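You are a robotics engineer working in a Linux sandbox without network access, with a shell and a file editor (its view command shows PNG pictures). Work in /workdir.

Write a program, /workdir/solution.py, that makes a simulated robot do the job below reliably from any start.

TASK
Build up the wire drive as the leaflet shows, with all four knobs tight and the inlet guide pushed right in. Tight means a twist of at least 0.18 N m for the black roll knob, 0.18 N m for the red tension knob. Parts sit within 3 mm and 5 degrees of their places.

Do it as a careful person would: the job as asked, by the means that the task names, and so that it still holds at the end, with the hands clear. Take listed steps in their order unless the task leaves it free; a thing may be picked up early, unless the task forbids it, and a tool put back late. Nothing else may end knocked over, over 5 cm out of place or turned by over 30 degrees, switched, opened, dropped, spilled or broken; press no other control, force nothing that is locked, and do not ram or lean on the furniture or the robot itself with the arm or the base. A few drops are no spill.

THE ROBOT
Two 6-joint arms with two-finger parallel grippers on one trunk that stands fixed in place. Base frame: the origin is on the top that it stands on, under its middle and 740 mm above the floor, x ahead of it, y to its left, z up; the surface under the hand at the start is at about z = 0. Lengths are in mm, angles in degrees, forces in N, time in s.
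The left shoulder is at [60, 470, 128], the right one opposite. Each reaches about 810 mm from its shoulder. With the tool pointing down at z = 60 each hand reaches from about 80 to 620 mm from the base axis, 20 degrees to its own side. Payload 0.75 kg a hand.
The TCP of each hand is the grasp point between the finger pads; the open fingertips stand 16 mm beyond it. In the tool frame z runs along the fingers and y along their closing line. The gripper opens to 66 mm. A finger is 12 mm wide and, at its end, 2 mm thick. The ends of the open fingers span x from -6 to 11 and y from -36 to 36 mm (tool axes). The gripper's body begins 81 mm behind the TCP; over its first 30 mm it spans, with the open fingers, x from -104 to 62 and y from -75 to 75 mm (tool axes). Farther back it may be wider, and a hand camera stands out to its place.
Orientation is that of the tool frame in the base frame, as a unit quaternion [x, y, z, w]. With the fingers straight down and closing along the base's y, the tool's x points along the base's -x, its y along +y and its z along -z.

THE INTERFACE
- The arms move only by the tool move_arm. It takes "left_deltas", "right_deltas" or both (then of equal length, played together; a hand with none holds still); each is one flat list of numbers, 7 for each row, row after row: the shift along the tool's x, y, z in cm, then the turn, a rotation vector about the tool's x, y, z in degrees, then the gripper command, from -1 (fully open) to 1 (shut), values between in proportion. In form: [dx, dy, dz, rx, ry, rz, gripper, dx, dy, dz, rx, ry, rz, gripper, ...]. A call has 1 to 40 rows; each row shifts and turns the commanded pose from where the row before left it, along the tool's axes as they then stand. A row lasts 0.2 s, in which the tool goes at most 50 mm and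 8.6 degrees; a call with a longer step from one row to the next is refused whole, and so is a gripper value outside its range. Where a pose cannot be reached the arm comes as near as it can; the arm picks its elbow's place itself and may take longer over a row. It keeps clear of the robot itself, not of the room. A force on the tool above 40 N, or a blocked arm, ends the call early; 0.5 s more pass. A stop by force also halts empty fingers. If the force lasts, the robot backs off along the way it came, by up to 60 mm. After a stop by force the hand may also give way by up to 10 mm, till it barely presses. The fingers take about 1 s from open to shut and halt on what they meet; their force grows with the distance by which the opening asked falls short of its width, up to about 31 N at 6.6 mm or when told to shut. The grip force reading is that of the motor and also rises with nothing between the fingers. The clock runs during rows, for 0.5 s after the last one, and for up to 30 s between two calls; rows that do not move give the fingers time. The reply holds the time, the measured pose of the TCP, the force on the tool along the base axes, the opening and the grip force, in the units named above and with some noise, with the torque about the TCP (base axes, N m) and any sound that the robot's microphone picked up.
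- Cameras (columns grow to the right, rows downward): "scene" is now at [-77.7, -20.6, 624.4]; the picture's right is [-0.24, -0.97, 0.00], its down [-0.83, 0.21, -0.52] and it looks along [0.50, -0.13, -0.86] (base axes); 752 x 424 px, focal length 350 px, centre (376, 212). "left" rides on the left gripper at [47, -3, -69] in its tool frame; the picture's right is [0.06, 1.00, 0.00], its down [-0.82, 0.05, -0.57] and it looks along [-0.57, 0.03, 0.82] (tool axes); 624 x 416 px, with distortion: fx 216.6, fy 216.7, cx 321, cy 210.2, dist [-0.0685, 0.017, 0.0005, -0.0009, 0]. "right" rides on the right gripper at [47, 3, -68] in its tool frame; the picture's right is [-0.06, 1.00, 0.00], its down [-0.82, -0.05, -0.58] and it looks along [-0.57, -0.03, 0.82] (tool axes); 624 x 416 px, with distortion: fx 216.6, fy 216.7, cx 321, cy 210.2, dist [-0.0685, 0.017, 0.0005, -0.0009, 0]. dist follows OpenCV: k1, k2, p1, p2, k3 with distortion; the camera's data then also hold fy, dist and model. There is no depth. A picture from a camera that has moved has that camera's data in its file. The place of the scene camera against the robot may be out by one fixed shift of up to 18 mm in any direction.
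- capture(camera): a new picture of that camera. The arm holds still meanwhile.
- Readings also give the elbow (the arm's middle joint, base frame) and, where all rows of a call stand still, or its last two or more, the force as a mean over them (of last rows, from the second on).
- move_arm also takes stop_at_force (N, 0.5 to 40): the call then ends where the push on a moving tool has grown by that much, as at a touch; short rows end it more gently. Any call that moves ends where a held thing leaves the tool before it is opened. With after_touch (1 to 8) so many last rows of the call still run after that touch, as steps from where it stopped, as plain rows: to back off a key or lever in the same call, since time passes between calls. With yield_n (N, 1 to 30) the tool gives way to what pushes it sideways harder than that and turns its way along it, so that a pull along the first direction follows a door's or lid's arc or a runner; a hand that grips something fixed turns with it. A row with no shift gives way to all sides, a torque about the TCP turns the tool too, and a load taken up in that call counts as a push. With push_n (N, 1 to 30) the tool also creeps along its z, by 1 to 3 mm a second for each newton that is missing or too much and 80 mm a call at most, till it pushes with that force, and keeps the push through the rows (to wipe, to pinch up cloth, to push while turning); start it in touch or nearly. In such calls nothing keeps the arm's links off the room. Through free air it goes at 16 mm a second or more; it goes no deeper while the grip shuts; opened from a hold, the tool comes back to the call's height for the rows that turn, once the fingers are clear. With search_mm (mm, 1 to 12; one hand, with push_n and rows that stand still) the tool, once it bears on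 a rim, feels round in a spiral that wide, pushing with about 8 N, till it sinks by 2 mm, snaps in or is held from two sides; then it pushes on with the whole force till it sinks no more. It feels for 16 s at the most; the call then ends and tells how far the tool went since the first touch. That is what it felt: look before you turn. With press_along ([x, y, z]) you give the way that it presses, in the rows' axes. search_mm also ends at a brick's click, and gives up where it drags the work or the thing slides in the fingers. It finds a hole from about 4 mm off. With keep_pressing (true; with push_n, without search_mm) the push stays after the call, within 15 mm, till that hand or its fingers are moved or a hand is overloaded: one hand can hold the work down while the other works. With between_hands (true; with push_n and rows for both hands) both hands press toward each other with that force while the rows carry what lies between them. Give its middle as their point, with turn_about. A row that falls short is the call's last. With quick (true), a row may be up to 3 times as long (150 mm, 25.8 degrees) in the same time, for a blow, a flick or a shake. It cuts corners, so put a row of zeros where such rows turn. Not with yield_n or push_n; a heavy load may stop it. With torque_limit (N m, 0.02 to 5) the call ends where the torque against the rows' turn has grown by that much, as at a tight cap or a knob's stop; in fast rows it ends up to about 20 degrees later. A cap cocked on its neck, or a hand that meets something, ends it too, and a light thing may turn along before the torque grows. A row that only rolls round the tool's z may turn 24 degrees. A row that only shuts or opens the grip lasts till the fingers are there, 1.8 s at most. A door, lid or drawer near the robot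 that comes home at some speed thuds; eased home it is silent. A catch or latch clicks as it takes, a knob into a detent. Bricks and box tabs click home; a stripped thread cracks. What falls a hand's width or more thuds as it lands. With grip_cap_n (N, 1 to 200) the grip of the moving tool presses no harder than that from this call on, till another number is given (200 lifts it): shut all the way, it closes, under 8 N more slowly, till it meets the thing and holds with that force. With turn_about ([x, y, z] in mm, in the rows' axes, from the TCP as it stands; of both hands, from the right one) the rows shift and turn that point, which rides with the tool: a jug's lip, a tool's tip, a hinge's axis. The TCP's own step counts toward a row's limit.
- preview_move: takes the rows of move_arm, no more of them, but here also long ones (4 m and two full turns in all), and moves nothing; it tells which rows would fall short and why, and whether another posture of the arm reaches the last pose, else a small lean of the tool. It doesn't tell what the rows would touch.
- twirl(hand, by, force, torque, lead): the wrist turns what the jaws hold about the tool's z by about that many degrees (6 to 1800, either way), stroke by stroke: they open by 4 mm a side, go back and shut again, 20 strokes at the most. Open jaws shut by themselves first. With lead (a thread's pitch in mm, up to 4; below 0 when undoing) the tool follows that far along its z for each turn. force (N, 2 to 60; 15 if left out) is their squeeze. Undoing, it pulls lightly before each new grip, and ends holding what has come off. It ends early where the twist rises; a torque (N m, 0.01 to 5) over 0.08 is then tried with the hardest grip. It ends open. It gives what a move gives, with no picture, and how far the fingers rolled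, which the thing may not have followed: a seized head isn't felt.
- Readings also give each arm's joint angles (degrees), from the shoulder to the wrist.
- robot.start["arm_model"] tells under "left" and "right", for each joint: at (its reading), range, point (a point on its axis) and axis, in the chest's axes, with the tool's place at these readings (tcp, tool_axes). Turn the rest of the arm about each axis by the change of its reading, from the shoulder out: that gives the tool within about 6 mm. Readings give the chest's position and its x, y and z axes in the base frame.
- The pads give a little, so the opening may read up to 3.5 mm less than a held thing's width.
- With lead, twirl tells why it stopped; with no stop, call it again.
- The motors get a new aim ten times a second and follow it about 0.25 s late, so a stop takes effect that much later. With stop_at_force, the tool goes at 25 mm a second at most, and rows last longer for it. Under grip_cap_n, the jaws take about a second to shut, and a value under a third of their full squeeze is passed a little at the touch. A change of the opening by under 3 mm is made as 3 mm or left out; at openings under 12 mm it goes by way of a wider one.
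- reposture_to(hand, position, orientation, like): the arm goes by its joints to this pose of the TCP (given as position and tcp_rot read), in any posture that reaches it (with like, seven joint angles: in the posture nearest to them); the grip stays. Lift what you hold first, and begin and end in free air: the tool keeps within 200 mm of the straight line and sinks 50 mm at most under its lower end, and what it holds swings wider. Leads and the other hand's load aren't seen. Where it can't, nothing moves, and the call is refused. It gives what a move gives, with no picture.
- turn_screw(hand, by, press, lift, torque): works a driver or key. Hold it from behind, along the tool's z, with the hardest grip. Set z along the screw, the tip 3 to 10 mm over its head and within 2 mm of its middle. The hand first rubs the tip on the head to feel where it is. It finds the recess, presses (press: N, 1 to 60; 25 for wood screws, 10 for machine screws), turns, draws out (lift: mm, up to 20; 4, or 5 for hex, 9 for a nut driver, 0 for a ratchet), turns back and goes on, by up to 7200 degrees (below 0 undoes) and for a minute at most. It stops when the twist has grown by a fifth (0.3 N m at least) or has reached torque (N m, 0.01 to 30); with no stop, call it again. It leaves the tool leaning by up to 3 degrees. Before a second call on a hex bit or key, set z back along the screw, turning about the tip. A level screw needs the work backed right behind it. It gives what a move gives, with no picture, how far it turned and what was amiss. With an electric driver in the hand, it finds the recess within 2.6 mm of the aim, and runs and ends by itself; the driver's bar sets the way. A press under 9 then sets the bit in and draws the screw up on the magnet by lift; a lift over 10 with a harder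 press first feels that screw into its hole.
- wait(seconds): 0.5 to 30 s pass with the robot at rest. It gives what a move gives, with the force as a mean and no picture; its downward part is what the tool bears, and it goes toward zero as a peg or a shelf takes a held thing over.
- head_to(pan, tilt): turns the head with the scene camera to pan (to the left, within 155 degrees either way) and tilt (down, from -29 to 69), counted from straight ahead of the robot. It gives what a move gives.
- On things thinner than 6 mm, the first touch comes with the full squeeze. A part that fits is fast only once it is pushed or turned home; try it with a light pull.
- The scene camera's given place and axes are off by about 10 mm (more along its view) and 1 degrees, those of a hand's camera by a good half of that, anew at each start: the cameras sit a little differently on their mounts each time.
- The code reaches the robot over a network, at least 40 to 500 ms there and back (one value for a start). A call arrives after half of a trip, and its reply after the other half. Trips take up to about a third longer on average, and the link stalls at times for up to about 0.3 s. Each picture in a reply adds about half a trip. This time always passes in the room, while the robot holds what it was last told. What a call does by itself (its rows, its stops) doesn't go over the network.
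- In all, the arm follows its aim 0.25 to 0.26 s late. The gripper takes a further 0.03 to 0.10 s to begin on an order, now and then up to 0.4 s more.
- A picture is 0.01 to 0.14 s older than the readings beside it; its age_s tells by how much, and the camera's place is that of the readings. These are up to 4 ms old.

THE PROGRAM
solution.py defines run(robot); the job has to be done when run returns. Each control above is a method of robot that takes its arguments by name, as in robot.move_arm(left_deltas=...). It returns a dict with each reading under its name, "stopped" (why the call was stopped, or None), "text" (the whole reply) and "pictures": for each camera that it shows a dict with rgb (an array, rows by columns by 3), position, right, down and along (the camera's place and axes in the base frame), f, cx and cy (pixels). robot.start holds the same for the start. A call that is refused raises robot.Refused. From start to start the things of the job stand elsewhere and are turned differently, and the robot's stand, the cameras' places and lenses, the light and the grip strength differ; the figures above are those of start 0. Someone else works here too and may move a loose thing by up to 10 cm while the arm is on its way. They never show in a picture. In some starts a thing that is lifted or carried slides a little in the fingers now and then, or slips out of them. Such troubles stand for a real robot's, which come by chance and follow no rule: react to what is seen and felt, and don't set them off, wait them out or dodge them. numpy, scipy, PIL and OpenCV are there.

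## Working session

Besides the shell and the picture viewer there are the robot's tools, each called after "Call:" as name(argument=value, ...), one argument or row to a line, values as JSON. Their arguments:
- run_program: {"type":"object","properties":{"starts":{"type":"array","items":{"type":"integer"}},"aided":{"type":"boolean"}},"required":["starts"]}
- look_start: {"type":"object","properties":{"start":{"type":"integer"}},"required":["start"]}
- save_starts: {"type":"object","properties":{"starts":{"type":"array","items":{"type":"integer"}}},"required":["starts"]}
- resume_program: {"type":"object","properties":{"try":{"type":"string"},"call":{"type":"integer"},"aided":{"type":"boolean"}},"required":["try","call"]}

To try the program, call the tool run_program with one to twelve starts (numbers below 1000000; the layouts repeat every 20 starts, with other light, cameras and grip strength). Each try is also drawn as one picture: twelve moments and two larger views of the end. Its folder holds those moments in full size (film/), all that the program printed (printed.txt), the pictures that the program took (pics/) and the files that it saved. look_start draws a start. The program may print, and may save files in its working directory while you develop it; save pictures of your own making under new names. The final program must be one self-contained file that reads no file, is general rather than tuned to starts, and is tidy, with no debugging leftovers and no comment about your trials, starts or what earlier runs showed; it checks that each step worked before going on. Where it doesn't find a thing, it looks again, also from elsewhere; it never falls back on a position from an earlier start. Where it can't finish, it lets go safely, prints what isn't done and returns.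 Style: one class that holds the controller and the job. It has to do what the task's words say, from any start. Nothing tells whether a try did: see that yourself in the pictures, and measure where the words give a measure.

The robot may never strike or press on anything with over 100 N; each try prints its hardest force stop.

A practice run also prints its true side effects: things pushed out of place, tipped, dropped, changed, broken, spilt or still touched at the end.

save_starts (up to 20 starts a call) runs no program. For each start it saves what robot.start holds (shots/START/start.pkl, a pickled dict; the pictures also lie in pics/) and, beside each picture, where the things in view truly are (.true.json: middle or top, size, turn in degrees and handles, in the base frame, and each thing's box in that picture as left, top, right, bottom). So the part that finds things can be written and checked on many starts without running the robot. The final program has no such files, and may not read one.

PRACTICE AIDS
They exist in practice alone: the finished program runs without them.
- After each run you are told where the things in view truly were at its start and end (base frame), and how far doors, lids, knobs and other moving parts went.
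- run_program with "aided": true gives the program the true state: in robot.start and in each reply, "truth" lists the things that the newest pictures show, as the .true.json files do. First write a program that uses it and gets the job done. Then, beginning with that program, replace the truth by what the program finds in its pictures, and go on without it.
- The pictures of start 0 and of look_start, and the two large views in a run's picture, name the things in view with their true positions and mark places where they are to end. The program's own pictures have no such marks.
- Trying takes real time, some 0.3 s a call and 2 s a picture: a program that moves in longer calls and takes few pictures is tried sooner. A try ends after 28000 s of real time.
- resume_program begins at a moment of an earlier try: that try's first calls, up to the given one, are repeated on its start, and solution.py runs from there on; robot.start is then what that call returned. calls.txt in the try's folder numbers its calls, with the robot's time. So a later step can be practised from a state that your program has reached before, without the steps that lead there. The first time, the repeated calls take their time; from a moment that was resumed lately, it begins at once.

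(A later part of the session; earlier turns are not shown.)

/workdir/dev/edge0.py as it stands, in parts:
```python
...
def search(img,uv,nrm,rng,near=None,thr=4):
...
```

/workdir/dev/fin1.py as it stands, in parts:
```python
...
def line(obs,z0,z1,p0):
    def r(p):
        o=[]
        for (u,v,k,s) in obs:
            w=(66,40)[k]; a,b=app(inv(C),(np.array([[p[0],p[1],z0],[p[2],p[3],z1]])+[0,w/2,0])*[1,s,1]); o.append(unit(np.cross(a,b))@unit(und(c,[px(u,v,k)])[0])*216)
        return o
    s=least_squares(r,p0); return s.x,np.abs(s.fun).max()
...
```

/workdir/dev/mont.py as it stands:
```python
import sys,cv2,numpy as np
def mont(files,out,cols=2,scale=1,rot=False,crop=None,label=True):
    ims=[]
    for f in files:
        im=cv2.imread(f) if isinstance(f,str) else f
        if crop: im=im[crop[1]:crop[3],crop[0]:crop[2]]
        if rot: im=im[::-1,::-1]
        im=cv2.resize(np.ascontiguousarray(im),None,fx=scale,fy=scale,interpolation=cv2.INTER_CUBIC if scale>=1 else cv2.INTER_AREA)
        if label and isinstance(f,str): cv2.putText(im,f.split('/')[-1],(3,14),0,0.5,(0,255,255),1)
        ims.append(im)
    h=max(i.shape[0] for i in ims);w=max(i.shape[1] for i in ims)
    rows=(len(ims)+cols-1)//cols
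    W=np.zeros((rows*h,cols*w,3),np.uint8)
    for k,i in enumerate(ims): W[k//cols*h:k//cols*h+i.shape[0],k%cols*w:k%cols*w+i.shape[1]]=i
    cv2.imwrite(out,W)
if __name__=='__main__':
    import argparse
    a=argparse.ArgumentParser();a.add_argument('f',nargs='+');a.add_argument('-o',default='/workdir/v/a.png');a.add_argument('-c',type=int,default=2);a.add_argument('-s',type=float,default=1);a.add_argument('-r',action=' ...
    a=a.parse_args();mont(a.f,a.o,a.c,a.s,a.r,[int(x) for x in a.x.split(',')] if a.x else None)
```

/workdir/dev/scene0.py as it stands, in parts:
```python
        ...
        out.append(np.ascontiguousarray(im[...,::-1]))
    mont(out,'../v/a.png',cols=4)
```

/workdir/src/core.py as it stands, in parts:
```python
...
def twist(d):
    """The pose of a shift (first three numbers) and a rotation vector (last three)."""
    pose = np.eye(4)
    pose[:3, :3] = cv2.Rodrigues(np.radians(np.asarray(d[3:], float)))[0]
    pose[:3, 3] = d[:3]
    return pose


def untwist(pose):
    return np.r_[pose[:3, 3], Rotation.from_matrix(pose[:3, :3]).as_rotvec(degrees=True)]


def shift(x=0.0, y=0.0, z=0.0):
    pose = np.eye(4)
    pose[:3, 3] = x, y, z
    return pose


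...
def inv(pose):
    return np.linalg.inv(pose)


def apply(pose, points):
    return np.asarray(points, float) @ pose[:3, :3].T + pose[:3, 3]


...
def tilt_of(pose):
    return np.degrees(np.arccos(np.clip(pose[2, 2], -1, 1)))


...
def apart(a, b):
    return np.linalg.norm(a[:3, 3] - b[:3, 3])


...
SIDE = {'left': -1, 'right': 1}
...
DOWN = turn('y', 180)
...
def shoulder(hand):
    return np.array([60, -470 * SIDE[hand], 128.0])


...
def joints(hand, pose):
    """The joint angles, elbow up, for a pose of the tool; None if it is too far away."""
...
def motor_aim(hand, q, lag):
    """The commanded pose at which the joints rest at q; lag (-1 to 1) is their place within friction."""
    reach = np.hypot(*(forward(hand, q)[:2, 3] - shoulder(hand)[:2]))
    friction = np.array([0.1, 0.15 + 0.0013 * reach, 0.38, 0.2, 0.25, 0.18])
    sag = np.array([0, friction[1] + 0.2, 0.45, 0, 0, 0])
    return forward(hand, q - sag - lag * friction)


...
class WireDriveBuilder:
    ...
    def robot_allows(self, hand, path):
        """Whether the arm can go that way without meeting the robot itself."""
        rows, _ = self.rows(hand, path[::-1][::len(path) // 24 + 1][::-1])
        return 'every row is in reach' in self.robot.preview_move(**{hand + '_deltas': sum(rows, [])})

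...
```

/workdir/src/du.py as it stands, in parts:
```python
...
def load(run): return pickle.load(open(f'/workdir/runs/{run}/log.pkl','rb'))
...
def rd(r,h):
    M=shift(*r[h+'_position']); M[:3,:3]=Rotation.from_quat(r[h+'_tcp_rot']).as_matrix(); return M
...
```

```bash
cd /workdir/src; cat > t.py <<'E'
from du import *
import re,collections
D=pickle.load(open('../runs/013_start6/prev.pkl','rb'))
c=collections.Counter(re.sub(r'-?\d+\.?\d*','#',t) for h,M,A,t in D)
for k,n in c.most_common(8): print(n,k[:500].replace('\n',' | '))
im=np.full((900,1500,3),255,np.uint8)
for h,M,A,t in D:
    ok='every row is in reach' in t; f=lambda p:(int(750+abs(p[1])*3-740),int(800-p[0]*3)); col=(0,160,0) if ok else (0,0,255) if 'body' in t else (255,0,0)
    p=apply(M,[0,0,16]); w=apply(M,[0,0,-100]); cv2.circle(im,f(p),5,col,-1); cv2.line(im,f(p),f(p+M[:3,0]*8),col,1); cv2.line(im,f(p),f(p+(w-p)*.25),(120,120,120),1)
cv2.circle(im,(10,800),8,(0,0,0),-1); cv2.circle(im,(10+1410,800-180),8,(0,0,0),-1)
cv2.imwrite('../v/a.png',im)
E
rm -f ../v/a.png; python t.py
```

```text
108 every row is in reach
86 right hand would fall short: row # (row #: the arm would meet the robot's body; short by # mm and # degrees; no clear posture reaches the last pose from here)
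84 left hand would fall short: row # (row #: the arm would meet the robot's body; short by # mm and # degrees; no clear posture reaches the last pose from here; it does with the tool turned by [#, #, #] degrees about the base axes)
82 left hand would fall short: row # (row #: the arm would meet the robot's body; short by # mm and # degrees; no clear posture reaches the last pose from here)
77 right hand would fall short: row # (row #: the arm would meet the robot's body; short by # mm and # degrees; no clear posture reaches the last pose from here; it does with the tool turned by [#, #, #] degrees about the base axes)
14 right hand would fall short: row # (row #: joint # at its end (# is at the shoulder); short by # mm and # degrees; another posture of the arm reaches the last pose)
14 right hand would fall short: row # (row #: joint # at its end (# is at the shoulder); short by # mm and # degrees; no clear posture reaches the last pose from here; it does with the tool turned by [#, #, #] degrees about the base axes)
11 left hand would fall short: row # (row #: joint # at its end (# is at the shoulder); short by # mm and # degrees; no clear posture reaches the last pose from here; it does with the tool turned by [#, #, #] degrees about the base axes)
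```

View /workdir/v/a.png

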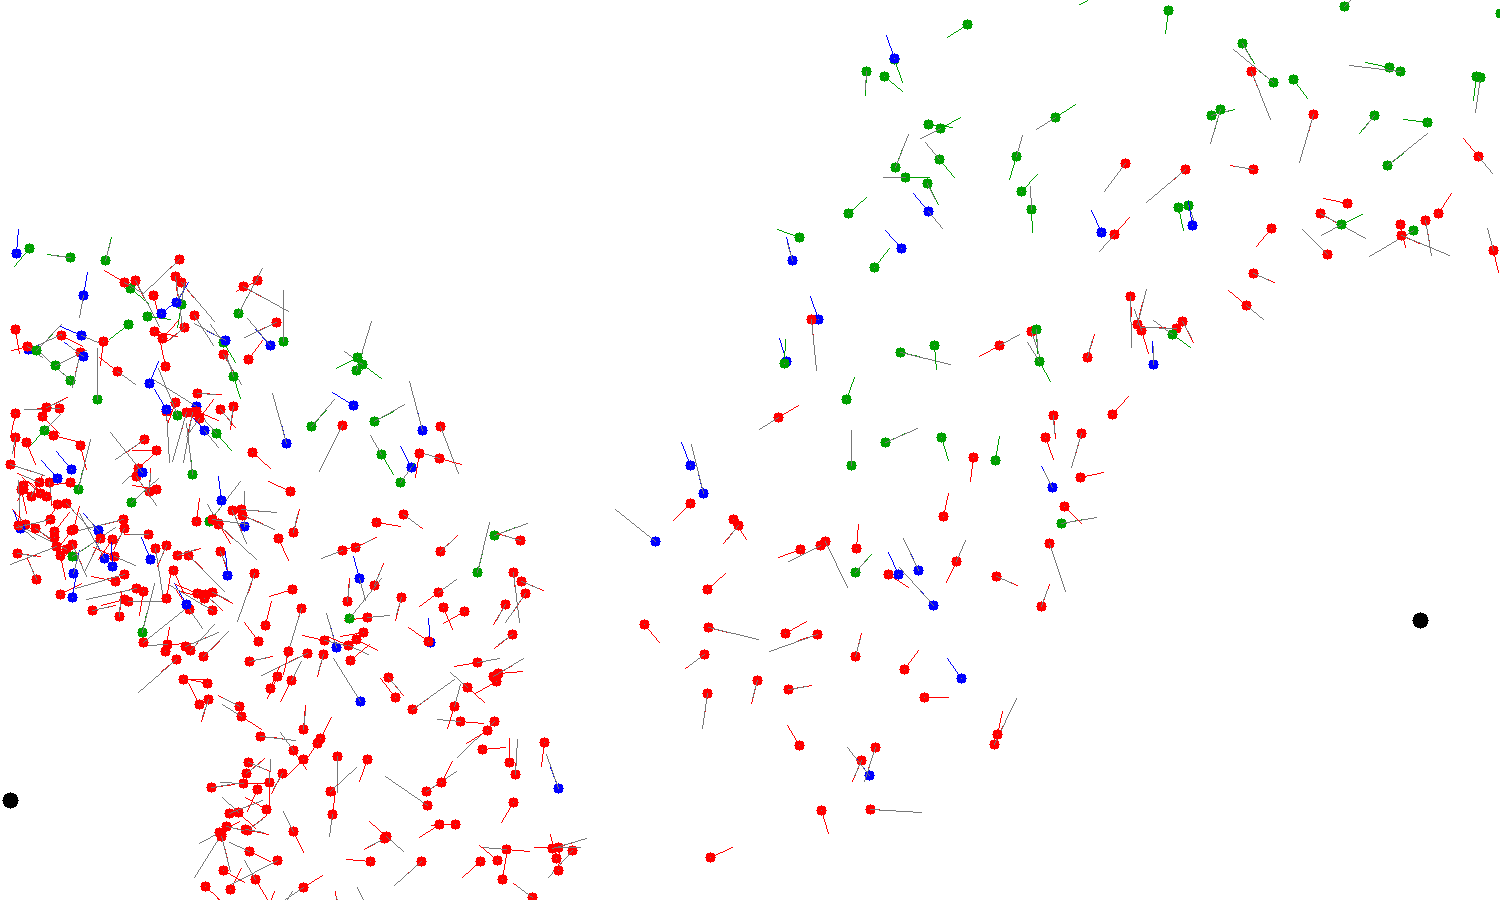

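```bash
cd /workdir/src; cat > t.py <<'E'
from du import *
import re,collections
D=pickle.load(open('../runs/013_start6/prev.pkl','rb'))
rows=[]
for h,M,A,t in D:
    m=re.search(r'short by ([\d.]+) mm and ([\d.]+)',t)
    if 'body' in t and m:
        S=shift(250,-370*SIDE[h],240)@DOWN; d=untwist(inv(S)@A); L=np.linalg.norm(d[:3]); s=1-float(m[1])/L; P=S@twist(d*s)
        rows.append((abs(M[1,3]),M[0,3],M[2,3],float(m[1]),float(m[2]),np.linalg.norm(d[3:]),s,P[0,3],abs(P[1,3]),P[2,3],tilt_of(P@DOWN),np.degrees(np.arctan2(-SIDE[h]*P[1,0],P[0,0]))))
rows=np.array(rows); print('y x z short deg rot s | stop x y z tilt toolx-az')
print(np.round(rows[np.argsort(rows[:,0])][::7],1))
E
python t.py
```

```text
y x z short deg rot s | stop x y z tilt toolx-az
[[   0.4  118.    21.8  155.    10.    30.     0.7  163.2  122.4  100.6    8.5  162.3]
 [   5.2   91.8  136.5  131.    41.   130.1    0.7  142.1  117.9  173.4    1.   -91.2]
 [   7.2   92.1   56.5  174.    30.    80.3    0.6  152.9  134.7  131.6   16.3  133.9]
 [  11.3   88.6   56.8  167.    21.    55.8    0.6  150.2  144.9  130.8    8.3  146.7]
 [  15.8   98.4   21.5  147.     9.    30.3    0.7  145.   100.4   93.6    0.9  159.2]
 [  22.   142.8   21.5  168.    11.    26.9    0.6  184.8  155.1  110.6   14.5 -172.5]
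 [  30.8   63.9   31.8  217.    46.   102.3    0.6  145.3  143.5  126.8    6.6 -123.4]
 [  38.3   66.8   56.5  152.    27.    75.8    0.6  131.6  153.4  125.8    0.9 -131.4]
 [  44.5   69.3  136.5  137.     4.    10.6    0.6  133.   156.2  176.7    0.8 -173.2]
 [  48.4   51.6  135.1  151.    36.    94.1    0.6  127.8  170.4  178.6    9.4  123. ]
 [  50.9   81.9   31.8  175.    11.    26.2    0.6  151.9  180.6  121.7    6.8 -166.3]
 [  55.1  132.6   21.5   46.     2.    19.     0.9  145.8   85.2   51.     1.1 -163.2]
 [  59.3   67.9  135.3  139.    45.   123.9    0.6  134.6  172.7  177.1   25.  -107.6]
 [  63.2  165.3  135.3  104.    16.    54.5    0.7  191.1  157.3  169.4   25.4  152.8]
 [  65.6  -19.4  135.3  273.    31.    47.8    0.4  155.   262.2  205.    12.6 -169.1]
 [  69.1   52.4  136.5   60.    22.   136.6    0.8   83.6  112.8  158.5   22.5   67.3]
 [  72.8  -39.2   21.5  253.    81.   149.1    0.5  114.5  229.4  141.     0.8 -110.8]
 [  74.   127.9   21.8  111.     3.    14.1    0.7  162.8  153.5   87.6    8.7 -174.8]
 [  78.5   66.5   55.3  224.    23.    40.5    0.4  170.2  241.8  162.1   15.3 -171.8]
 [  81.7  -10.4  136.8  208.    40.    78.2    0.5  122.8  227.6  192.9    6.8  142.7]
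 [  83.    47.    21.8  153.    38.   101.8    0.6  121.2  187.9  103.6    8.6  116.5]
 [  86.6   10.1   55.1  143.     5.    15.2    0.7   91.6  179.7  121.9   10.  -179.4]
 [  91.7  -35.1   31.5  178.    60.   153.3    0.6   77.1  200.7  115.    18.    89.9]
 [  94.4   54.8   55.3  223.    22.    39.2    0.4  166.2  250.3  163.1   15.1 -173. ]
 [ 103.5   20.4   56.5  172.    65.   152.6    0.6  118.2  214.8  138.4    0.9   93.1]
 [ 109.3    7.9   56.5  231.    13.    23.7    0.4  145.4  256.   163.5   10.1  179.9]
 [ 115.5   53.6   31.5  133.    21.    62.     0.7  121.6  202.7  104.8    0.4  139.5]
 [ 122.   -61.3   55.1  226.    54.   103.2    0.5   98.3  248.8  151.1    8.4 -130.8]
 [ 128.5   34.2   31.5  150.    55.   140.7    0.6  117.3  221.4  113.4    0.4  -93.9]
 [ 136.4  115.4   21.5   38.     1.     8.     0.9  129.4  160.3   46.7    0.5 -172.9]
 [ 143.7    5.9   31.5  173.    67.   151.9    0.6  113.1  242.3  124.1    0.4   95. ]
 [ 146.8  115.8   55.3  142.    18.    41.4    0.6  174.8  244.9  138.1   20.2  169.1]
 [ 153.6  -68.   135.3  219.    61.   111.5    0.5  106.1  272.   193.8   18.6  134.3]
 [ 159.8   46.6   20.1   94.    20.    80.6    0.7   98.1  212.5   77.7   12.  -121.4]
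 [ 164.1  -26.4   21.5  199.    83.   171.7    0.5  108.   263.6  128.7    0.4   92. ]
 [ 168.9   15.1   31.5   44.    21.   176.     0.9   42.3  191.    57.2   23.5   26.1]
 [ 182.1  -19.4  136.5  164.    79.   165.5    0.5  108.6  270.8  186.5    0.4  -93.2]
 [ 226.7   98.8   21.5   29.     4.    44.5    0.9  113.6  238.9   43.5    0.5 -139.8]
 [ 242.    55.2   20.3  114.    29.    83.7    0.6  123.5  286.9   99.1   24.4  132.9]
 [ 263.6   83.5   31.5   35.     8.    69.6    0.9  103.2  275.    57.8    0.5 -118.9]
 [ 282.6   51.2  136.8    9.     6.   164.6    1.    57.9  284.8  144.3   12.3   21.7]
 [ 317.1   83.3   20.1   78.     8.    29.1    0.7  130.   330.5   81.8   10.9 -162.1]
 [ 345.    67.6   31.8   79.    46.   160.5    0.7  120.1  350.2   92.9   10.3   66. ]
 [ 360.1  150.8   56.8   39.    31.   163.2    0.8  170.1  360.7   91.9   10.9   47.9]
 [ 382.4  157.3   56.5   49.    22.    92.9    0.8  180.4  378.5  100.6   18.8 -112.1]
 [ 420.4  190.6   31.5   47.     8.    39.3    0.8  205.5  409.4   78.     0.9 -149.1]
 [ 472.9  186.7   56.5   20.     2.    26.8    0.9  194.5  464.    75.8   22.8  171.2]]
```

```bash
cd /workdir/src; cat > t.py <<'E'
from du import *
import re,collections
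from scipy.optimize import least_squares
D=pickle.load(open('../runs/013_start6/prev.pkl','rb'))
B=[];OK=[]
for h,M,A,t in D:
    m=re.search(r'short by ([\d.]+) mm and ([\d.]+)',t); F=np.diag([1,-SIDE[h],1,1])
    if 'body' in t and m:
        S=shift(250,-370*SIDE[h],240)@DOWN; S=motor_aim(h,joints(h,S),np.zeros(6)); d=untwist(inv(S)@A); L=np.linalg.norm(d[:3]); s=1-float(m[1])/L; B.append(F@S@twist(d*s)@F)
    elif 'every' in t: OK.append(F@A@F)
B=np.array(B); OK=np.array(OK); pickle.dump((B,OK),open('/tmp/b.pkl','wb'))
az=np.degrees(np.arctan2(B[:,1,0],B[:,0,0])); til=np.degrees(np.arccos(-B[:,2,2]))
im=np.full((900,1500,3),255,np.uint8)
for P,a,t in zip(B,az,til):
    if t>14: continue
    f=lambda p:(int(10+p[1]*3),int(800-p[0]*3)); c=cv2.cvtColor(np.uint8([[[min(P[2,3],220)/220*130,255,220]]]),cv2.COLOR_HSV2BGR)[0,0].tolist()
    cv2.circle(im,f(P[:3,3]),4,c,-1); cv2.line(im,f(P[:3,3]),f(apply(P,[60,0,-70])),c,1)
cv2.circle(im,(10,800),8,(0,0,0),-1); cv2.circle(im,(10+1410,800-180),8,(0,0,0),-1)
cv2.imwrite('../v/a.png',im)
E
rm -f ../v/a.png; python t.py
```

```text
(no output)
```

View /workdir/v/a.png

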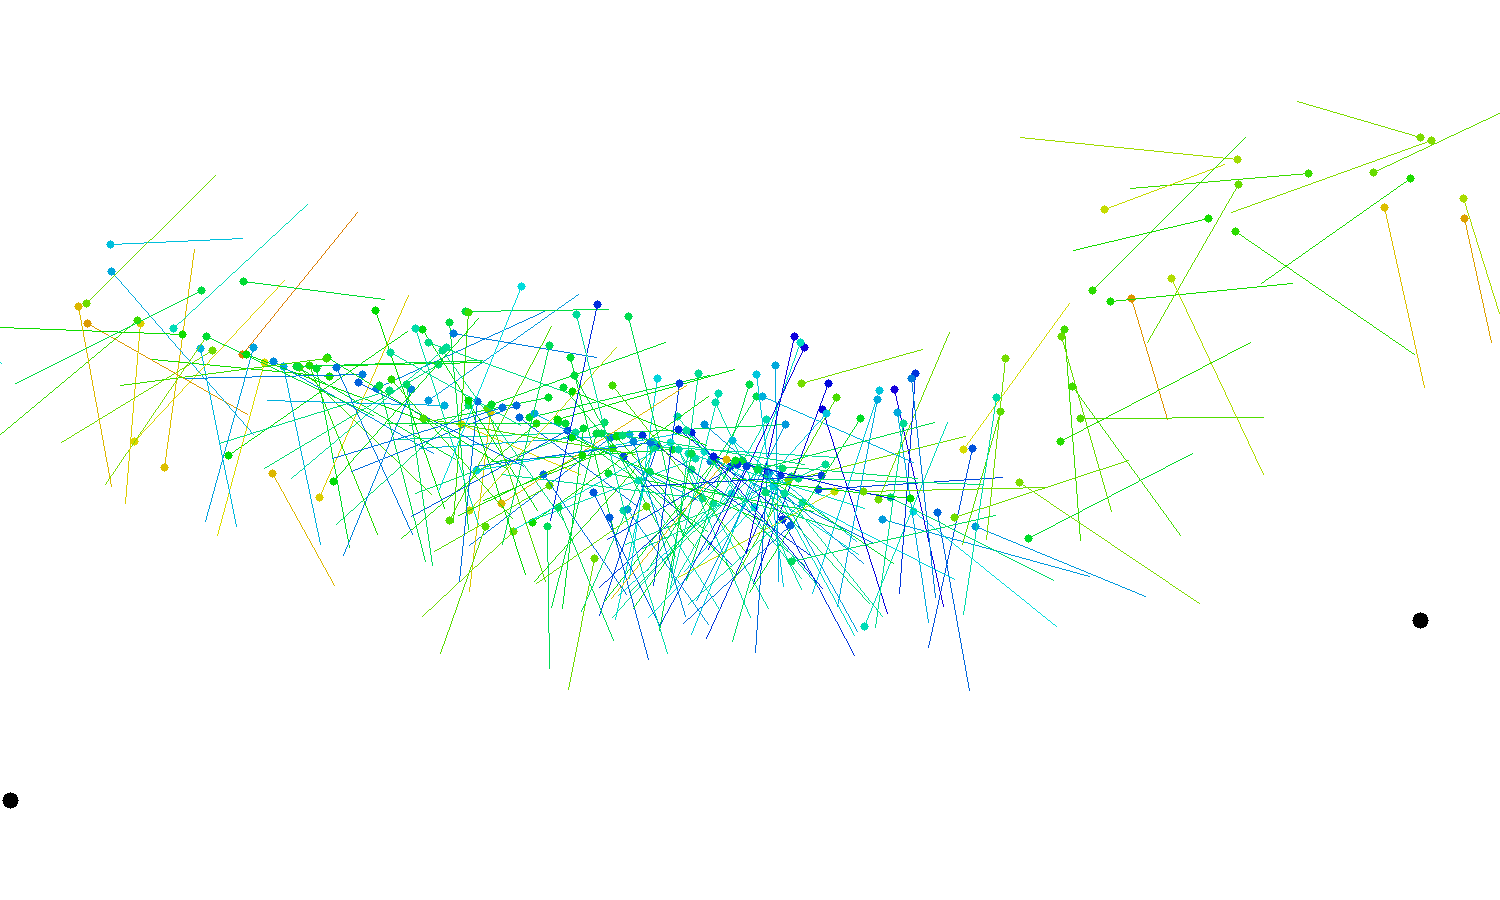

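```bash
cd /workdir/src; cat > t.py <<'E'
from du import *
B,OK=pickle.load(open('/tmp/b.pkl','rb'))
Q=np.array([joints('left',P) for P in B]); print(np.histogram(Q[:,0],np.r_[0,40,60,70:84:1,90,180]))
QO=np.array([joints('left',P) for P in OK]); print('ok waist',np.sort(QO[:,0])[-12:])
az=np.degrees(np.arctan2(B[:,1,0],B[:,0,0]))
m=Q[:,0]<75; X=np.c_[B[:,:3,3],az,Q,[apply(P,[0,0,-200]) for P in B]][m]; print(np.round(X[np.argsort(X[:,1])]).astype(int))
m=Q[:,0]>78.5; X=np.c_[B[:,:3,3],az,Q][m]; print(np.round(X[np.argsort(X[:,1])]).astype(int)[:20])
E
python t.py
```

```text
(array([ 17,  10,   6,   0,   0,   0,   0,   1,   0,  45, 242,   2,   0,   0,   0,   0,   0,   0]), array([  0,  40,  60,  70,  71,  72,  73,  74,  75,  76,  77,  78,  79,  80,  81,  82,  83,  90, 180]))
ok waist [75.08 75.14 75.14 75.44 75.56 75.69 75.83 76.22 76.27 76.69 76.72 77.22]
[[ 117  318   54   35   70  -28  152    0   55  -75  116  320  254]
 [ 129  330   82 -162   50  -31  149   11   66   63  163  346  279]
 [ 147  332   75 -173   58  -31  149    0   61   65  145  333  275]
 [ 160  333   68 -122   37  -31  152   17   57   86  182  379  261]
 [ 106  337   73  126   74  -47  158   -3   58   21   88  371  269]
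 [  91  342   92   74   28  -44  158   31   76  -91  157  419  264]
 [ 169  345   66  165   66  -42  159  -19   50   61  104  369  253]
 [ 119  350   93   65   48  -43  152   11   70  -71  143  378  290]
 [ 155  350   79  164   52  -34  150    0   64   36  153  352  279]
 [ 157  351   87  177   60  -40  152   -8   62   60  124  357  285]
 [ 138  354   88  145   56  -39  151    0   67   21  135  358  288]
 [ 127  357   83   89   59  -41  153    0   67  -31  125  360  283]
 [ 163  359  100 -169   68  -41  151  -17   68   85  109  348  292]
 [ 170  361   92   47   32  -32  147   11   70 -106  201  383  288]
 [ 197  365   57   64   53  -24  150  -15   58  -55  167  329  252]
 [ 209  366   63 -146   60  -25  151  -28   58  111  143  323  247]
 [ 166  367   97   83   44  -38  148    0   68  -53  163  370  297]
 [ 167  374   35  164   36  -18  150    5   60   16  212  361  230]
 [ 183  375   95   51   16  -25  144   17   76 -121  245  417  281]
 [ 180  379  101 -112   56  -27  143  -14   77  129  166  315  290]
 [ 213  381   68 -140   63  -22  151  -32   65  121  140  311  241]
 [ 174  387   61  155   39  -45  160   -3   54   16  140  405  257]
 [ 194  399   98  -95   15  -43  152   11   65   96  178  438  293]
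 [ 189  409   92  125   15  -46  154    8   64  -43  169  440  288]
 [ 214  409   64  -84   33  -23  147  -10   63  134  217  370  260]
 [ 205  410   78 -149   23  -33  150    0   62   54  201  411  278]
 [ 238  412   57  161   16  -48  168    5   27   -7  134  449  224]
 [ 204  418   86  -81   33  -21  142  -10   76  137  234  358  275]
 [ 226  419   60 -166   48  -41  164  -36   48   84  128  396  233]
 [ 209  433   89  -93   14  -36  149    0   66  100  205  434  289]
 [ 203  434   89  131  -28  -49  160   33   67  -91  143  515  261]
 [ 205  443   87  135  -26  -45  158   29   66  -84  156  516  267]
 [ 209  454   78   64    6  -35  151    0   63 -110  206  454  278]
 [ 197  458   44  167    5  -33  157    0   55   -8  193  459  244]
 [ 194  464   76  171   -5  -62  164    6   56  -16  117  475  260]
 [ 207  467   95 -124    1  -38  149    0   68   57  203  466  295]
 [ 221  470   73  -67  -16  -37  154   15   58   91  188  506  267]
 [ 220  474   73 -111   11  -32  151  -11   61   86  211  441  270]
 [ 200  485   64  162   -6  -36  154    0   61  -24  197  484  264]
 [ 194  485   38  167   -1  -20  151   -4   62  -12  239  474  232]]
[]
```

```bash
cd /workdir/src; cat > t.py <<'E'
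from du import *
L=[e for e in load('012_start6') if e['kind']!='pic']
for h in SIDE:
    C=None; R=[]; prev=None
    for e in L:
        r=e['r']; a=e['args']; M=rd(r,h); q=joints(h,M)
        if e['kind']=='move_arm' and h+'_deltas' in a:
            rows=np.reshape(a[h+'_deltas'],(-1,7))
            if C is None or r['stopped'] or 'push_n' in a or any('out of reach' in k for k in r): C=M; prev=q; seg=len(R); continue
            Cs=[C]
            for x in rows: C=C@twist(x[:6]*[10,10,10,1,1,1]); Cs.append(C)
            if abs(rows[:,:6]).max()>0:
                k=np.nonzero(abs(rows[:,:6]).max(1))[0][-1]; qc=joints(h,C); ql=joints(h,Cs[k]); R.append(np.r_[seg,apart(C,Cs[0]),qc-q,qc-ql,q-prev,np.hypot(*(M[:2,3]-shoulder(h)[:2])),len(rows)-k-1])
            prev=q
        elif e['kind']=='twirl' and a['hand']==h: C=M; prev=q; seg=len(R)
    R=np.array(R); print(h,len(R))
    for s in np.unique(R[:,0])[:3]:
        X=R[(R[:,0]==s)&(R[:,1]<9)][:16]
        for x in X: print('%4.1f'%x[1],'e',x[2:8],'dcmd',x[8:11],'dq',x[14:17],int(x[20]),int(x[21]))
        print()
E
python t.py | head -90
```

```text
left 47
 7.4 e [-0.12  0.38 -0.76 -1.   -1.1  -1.53] dcmd [ 0.21 -1.67  1.22] dq [ 0.16 -0.55  0.55] 361 1
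 6.1 e [-0.68  1.69 -2.01 -0.86 -0.78 -1.93] dcmd [-0.36  0.34 -0.89] dq [-0.02  0.41  0.01] 361 1
 5.3 e [-0.34  0.42 -0.96 -1.02 -0.82 -1.45] dcmd [ 0.28 -0.01  0.89] dq [ 0.06  0.01 -0.01] 363 1
 6.6 e [ 0.   -0.73 -1.1  -0.34 -0.62 -1.48] dcmd [ 0.02 -0.01 -1.12] dq [-0.04 -0.01 -0.66] 507 1
 5.5 e [ 0.25 -0.66 -0.58 -0.72 -0.69 -1.72] dcmd [0.24 0.01 1.04] dq [-0.01 -0.05  0.52] 508 1
 3.6 e [ 0.3   0.96 -1.56 -0.26 -0.6  -1.25] dcmd [ 0.03  0.14 -0.06] dq [ 0.05  0.22 -0.23] 507 1
 1.2 e [ 0.2  -0.7  -0.35 -0.67 -0.84 -1.35] dcmd [-0.03 -0.02  0.2 ] dq [ 0.04 -0.04  0.03] 508 1
 1.4 e [-0.07 -0.64 -0.24 -0.18 -0.9  -1.79] dcmd [-0.27  0.04  0.14] dq [-0.   -0.02  0.02] 508 1

 0.8 e [-0.03  0.85 -0.6  -0.36 -0.15  0.07] dcmd [0.34 0.13 0.03] dq [-0.08  0.42 -0.13] 241 1
 4.4 e [-0.51  1.49  0.   -0.12 -0.2   0.08] dcmd [-0.36  0.97  0.09] dq [-0.04  0.9   0.19] 240 1
 7.0 e [-0.12  0.96 -0.66 -0.29  0.17  0.48] dcmd [ 0.03  1.86 -1.57] dq [-0.04  0.47 -0.75] 413 1
 2.9 e [-0.11  0.82 -0.57 -0.32 -0.32  0.41] dcmd [ 0.07  0.02 -0.07] dq [ 0.07  0.15 -0.15] 415 1
 7.8 e [-0.31 -0.45  0.18  0.13 -0.16 -0.19] dcmd [ 0.01 -1.52  0.84] dq [ 0.2  -0.24  0.09] 415 1
 4.0 e [-0.3   0.7   0.29 -0.12 -0.1  -0.21] dcmd [0.23 0.01 0.06] dq [ 0.01  0.24 -0.02] 414 1
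 5.3 e [-0.3  -0.49 -0.47 -0.3   0.17  0.17] dcmd [-0.01 -0.04 -0.8 ] dq [-0.01 -0.29 -0.08] 415 1


right 115
 7.2 e [-0.41  0.56 -0.76 -0.12  0.32 -0.66] dcmd [-0.35  0.12 -1.13] dq [-0.11  0.18 -0.35] 419 1
 3.2 e [-0.24  0.43 -0.72  0.6   0.15 -0.38] dcmd [ 0.18  1.27 -1.57] dq [ 0.19  1.36 -0.8 ] 417 1
 5.9 e [-0.43 -1.2   0.35  0.5  -0.49 -0.42] dcmd [-0.09 -0.15  1.19] dq [-0.2  -0.05  0.56] 417 1
 7.3 e [-0.2  -1.29 -0.38  0.45 -0.05 -0.61] dcmd [ 0.31 -0.11 -0.88] dq [ 0.08 -0.02 -0.14] 416 1
 4.4 e [-0.47  0.51 -0.66  0.37  0.14 -0.35] dcmd [-0.08  0.2  -0.94] dq [-0.08 -0.01 -0.1 ] 415 1
 3.8 e [-0.37  0.11 -0.24  0.29 -0.46 -0.6 ] dcmd [ 0.    0.21 -0.09] dq [-0.09  0.61 -0.51] 418 1
 6.7 e [-0.12  0.42 -0.66  0.24 -0.04 -0.3 ] dcmd [ 0.05  1.52 -1.13] dq [-0.01  0.01 -0.36] 415 1
 4.0 e [-0.13  0.41 -0.49  0.3  -0.54 -0.79] dcmd [ 0.05  0.14 -0.02] dq [ 0.06  0.16 -0.19] 417 1
 7.1 e [-0.31  0.32  0.21  0.44 -0.33 -0.9 ] dcmd [-0.01 -0.01  0.93] dq [0.18 0.07 0.24] 416 1

 5.4 e [-1.11 -1.32 -0.33 -0.26  0.78 -0.53] dcmd [ 0.15 -1.14  0.28] dq [ 0.18 -0.13  0.43] 293 1
 3.4 e [-1.2  -0.51 -0.94 -0.38  1.12 -0.72] dcmd [-0.01  1.11 -0.88] dq [ 0.08  0.3  -0.27] 293 1
 8.4 e [-1.2  -0.65 -0.39 -0.36  0.35 -0.63] dcmd [-0.42  0.46 -1.65] dq [-0.3   0.31 -1.04] 486 1
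 5.9 e [-1.22 -0.69  0.22 -0.15  0.13 -0.32] dcmd [-0.02  0.13  0.94] dq [-0.01  0.16  0.32] 488 1
 4.5 e [-0.76 -0.68 -0.4  -0.24  0.34 -0.05] dcmd [ 0.13  0.17 -1.01] dq [ 0.01  0.4  -0.81] 488 1
 8.9 e [-0.68 -2.22  0.24 -0.08  0.17 -0.01] dcmd [ 0.11 -1.81  1.3 ] dq [ 0.03 -0.27  0.66] 488 1
 5.0 e [-0.95 -2.   -0.47  0.3   0.44 -0.27] dcmd [ 0.08  0.03 -0.86] dq [ 0.34 -0.19 -0.16] 487 1
 5.2 e [-0.83 -0.3  -0.92 -0.06  1.1  -0.17] dcmd [ 0.26  0.15 -1.11] dq [ 0.    0.13 -0.2 ] 487 1
 2.0 e [-0.87 -0.51 -0.63  0.32  0.51 -0.2 ] dcmd [ 0.05  0.   -0.13] dq [ 0.1   0.22 -0.42] 487 1
 2.4 e [-0.82 -2.18 -0.1  -0.29  0.59 -0.23] dcmd [ 0.29 -0.14  0.  ] dq [ 0.12 -0.16  0.19] 486 1

 6.1 e [ 0.28  0.25  0.54 -0.94  0.04  1.48] dcmd [-0.06  0.14  0.43] dq [-0.32  0.19  0.7 ] 319 1
 2.6 e [ 0.25  0.26  0.48 -0.48  0.07  1.14] dcmd [0.4  0.1  0.15] dq [0.43 0.09 0.21] 318 1
 6.7 e [-0.16  0.53 -0.39 -0.62  0.19  0.61] dcmd [-0.21  0.49 -0.82] dq [-0.21  0.42 -0.1 ] 319 1
 8.7 e [-0.1   0.6   0.08 -0.41  0.61  0.82] dcmd [0.01 0.06 0.81] dq [-0.05 -0.01  0.34] 316 1
 3.9 e [ 0.29  0.77 -0.86 -0.27  0.72  0.61] dcmd [ 0.27  0.35 -1.  ] dq [0.16 0.27 0.02] 412 1
 1.0 e [ 0.3   0.69 -0.63 -0.32  0.55  0.63] dcmd [ 0.02  0.08 -0.25] dq [ 0.01  0.15 -0.48] 413 1
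 6.0 e [ 0.17 -0.73  0.16 -0.04  0.17  0.41] dcmd [ 0.01 -1.44  0.97] dq [ 0.14 -0.02  0.17] 413 1
 2.4 e [-0.15 -0.76 -0.07  0.13  0.72  0.12] dcmd [-0.34 -0.05  0.06] dq [-0.02 -0.02  0.29] 412 1
```

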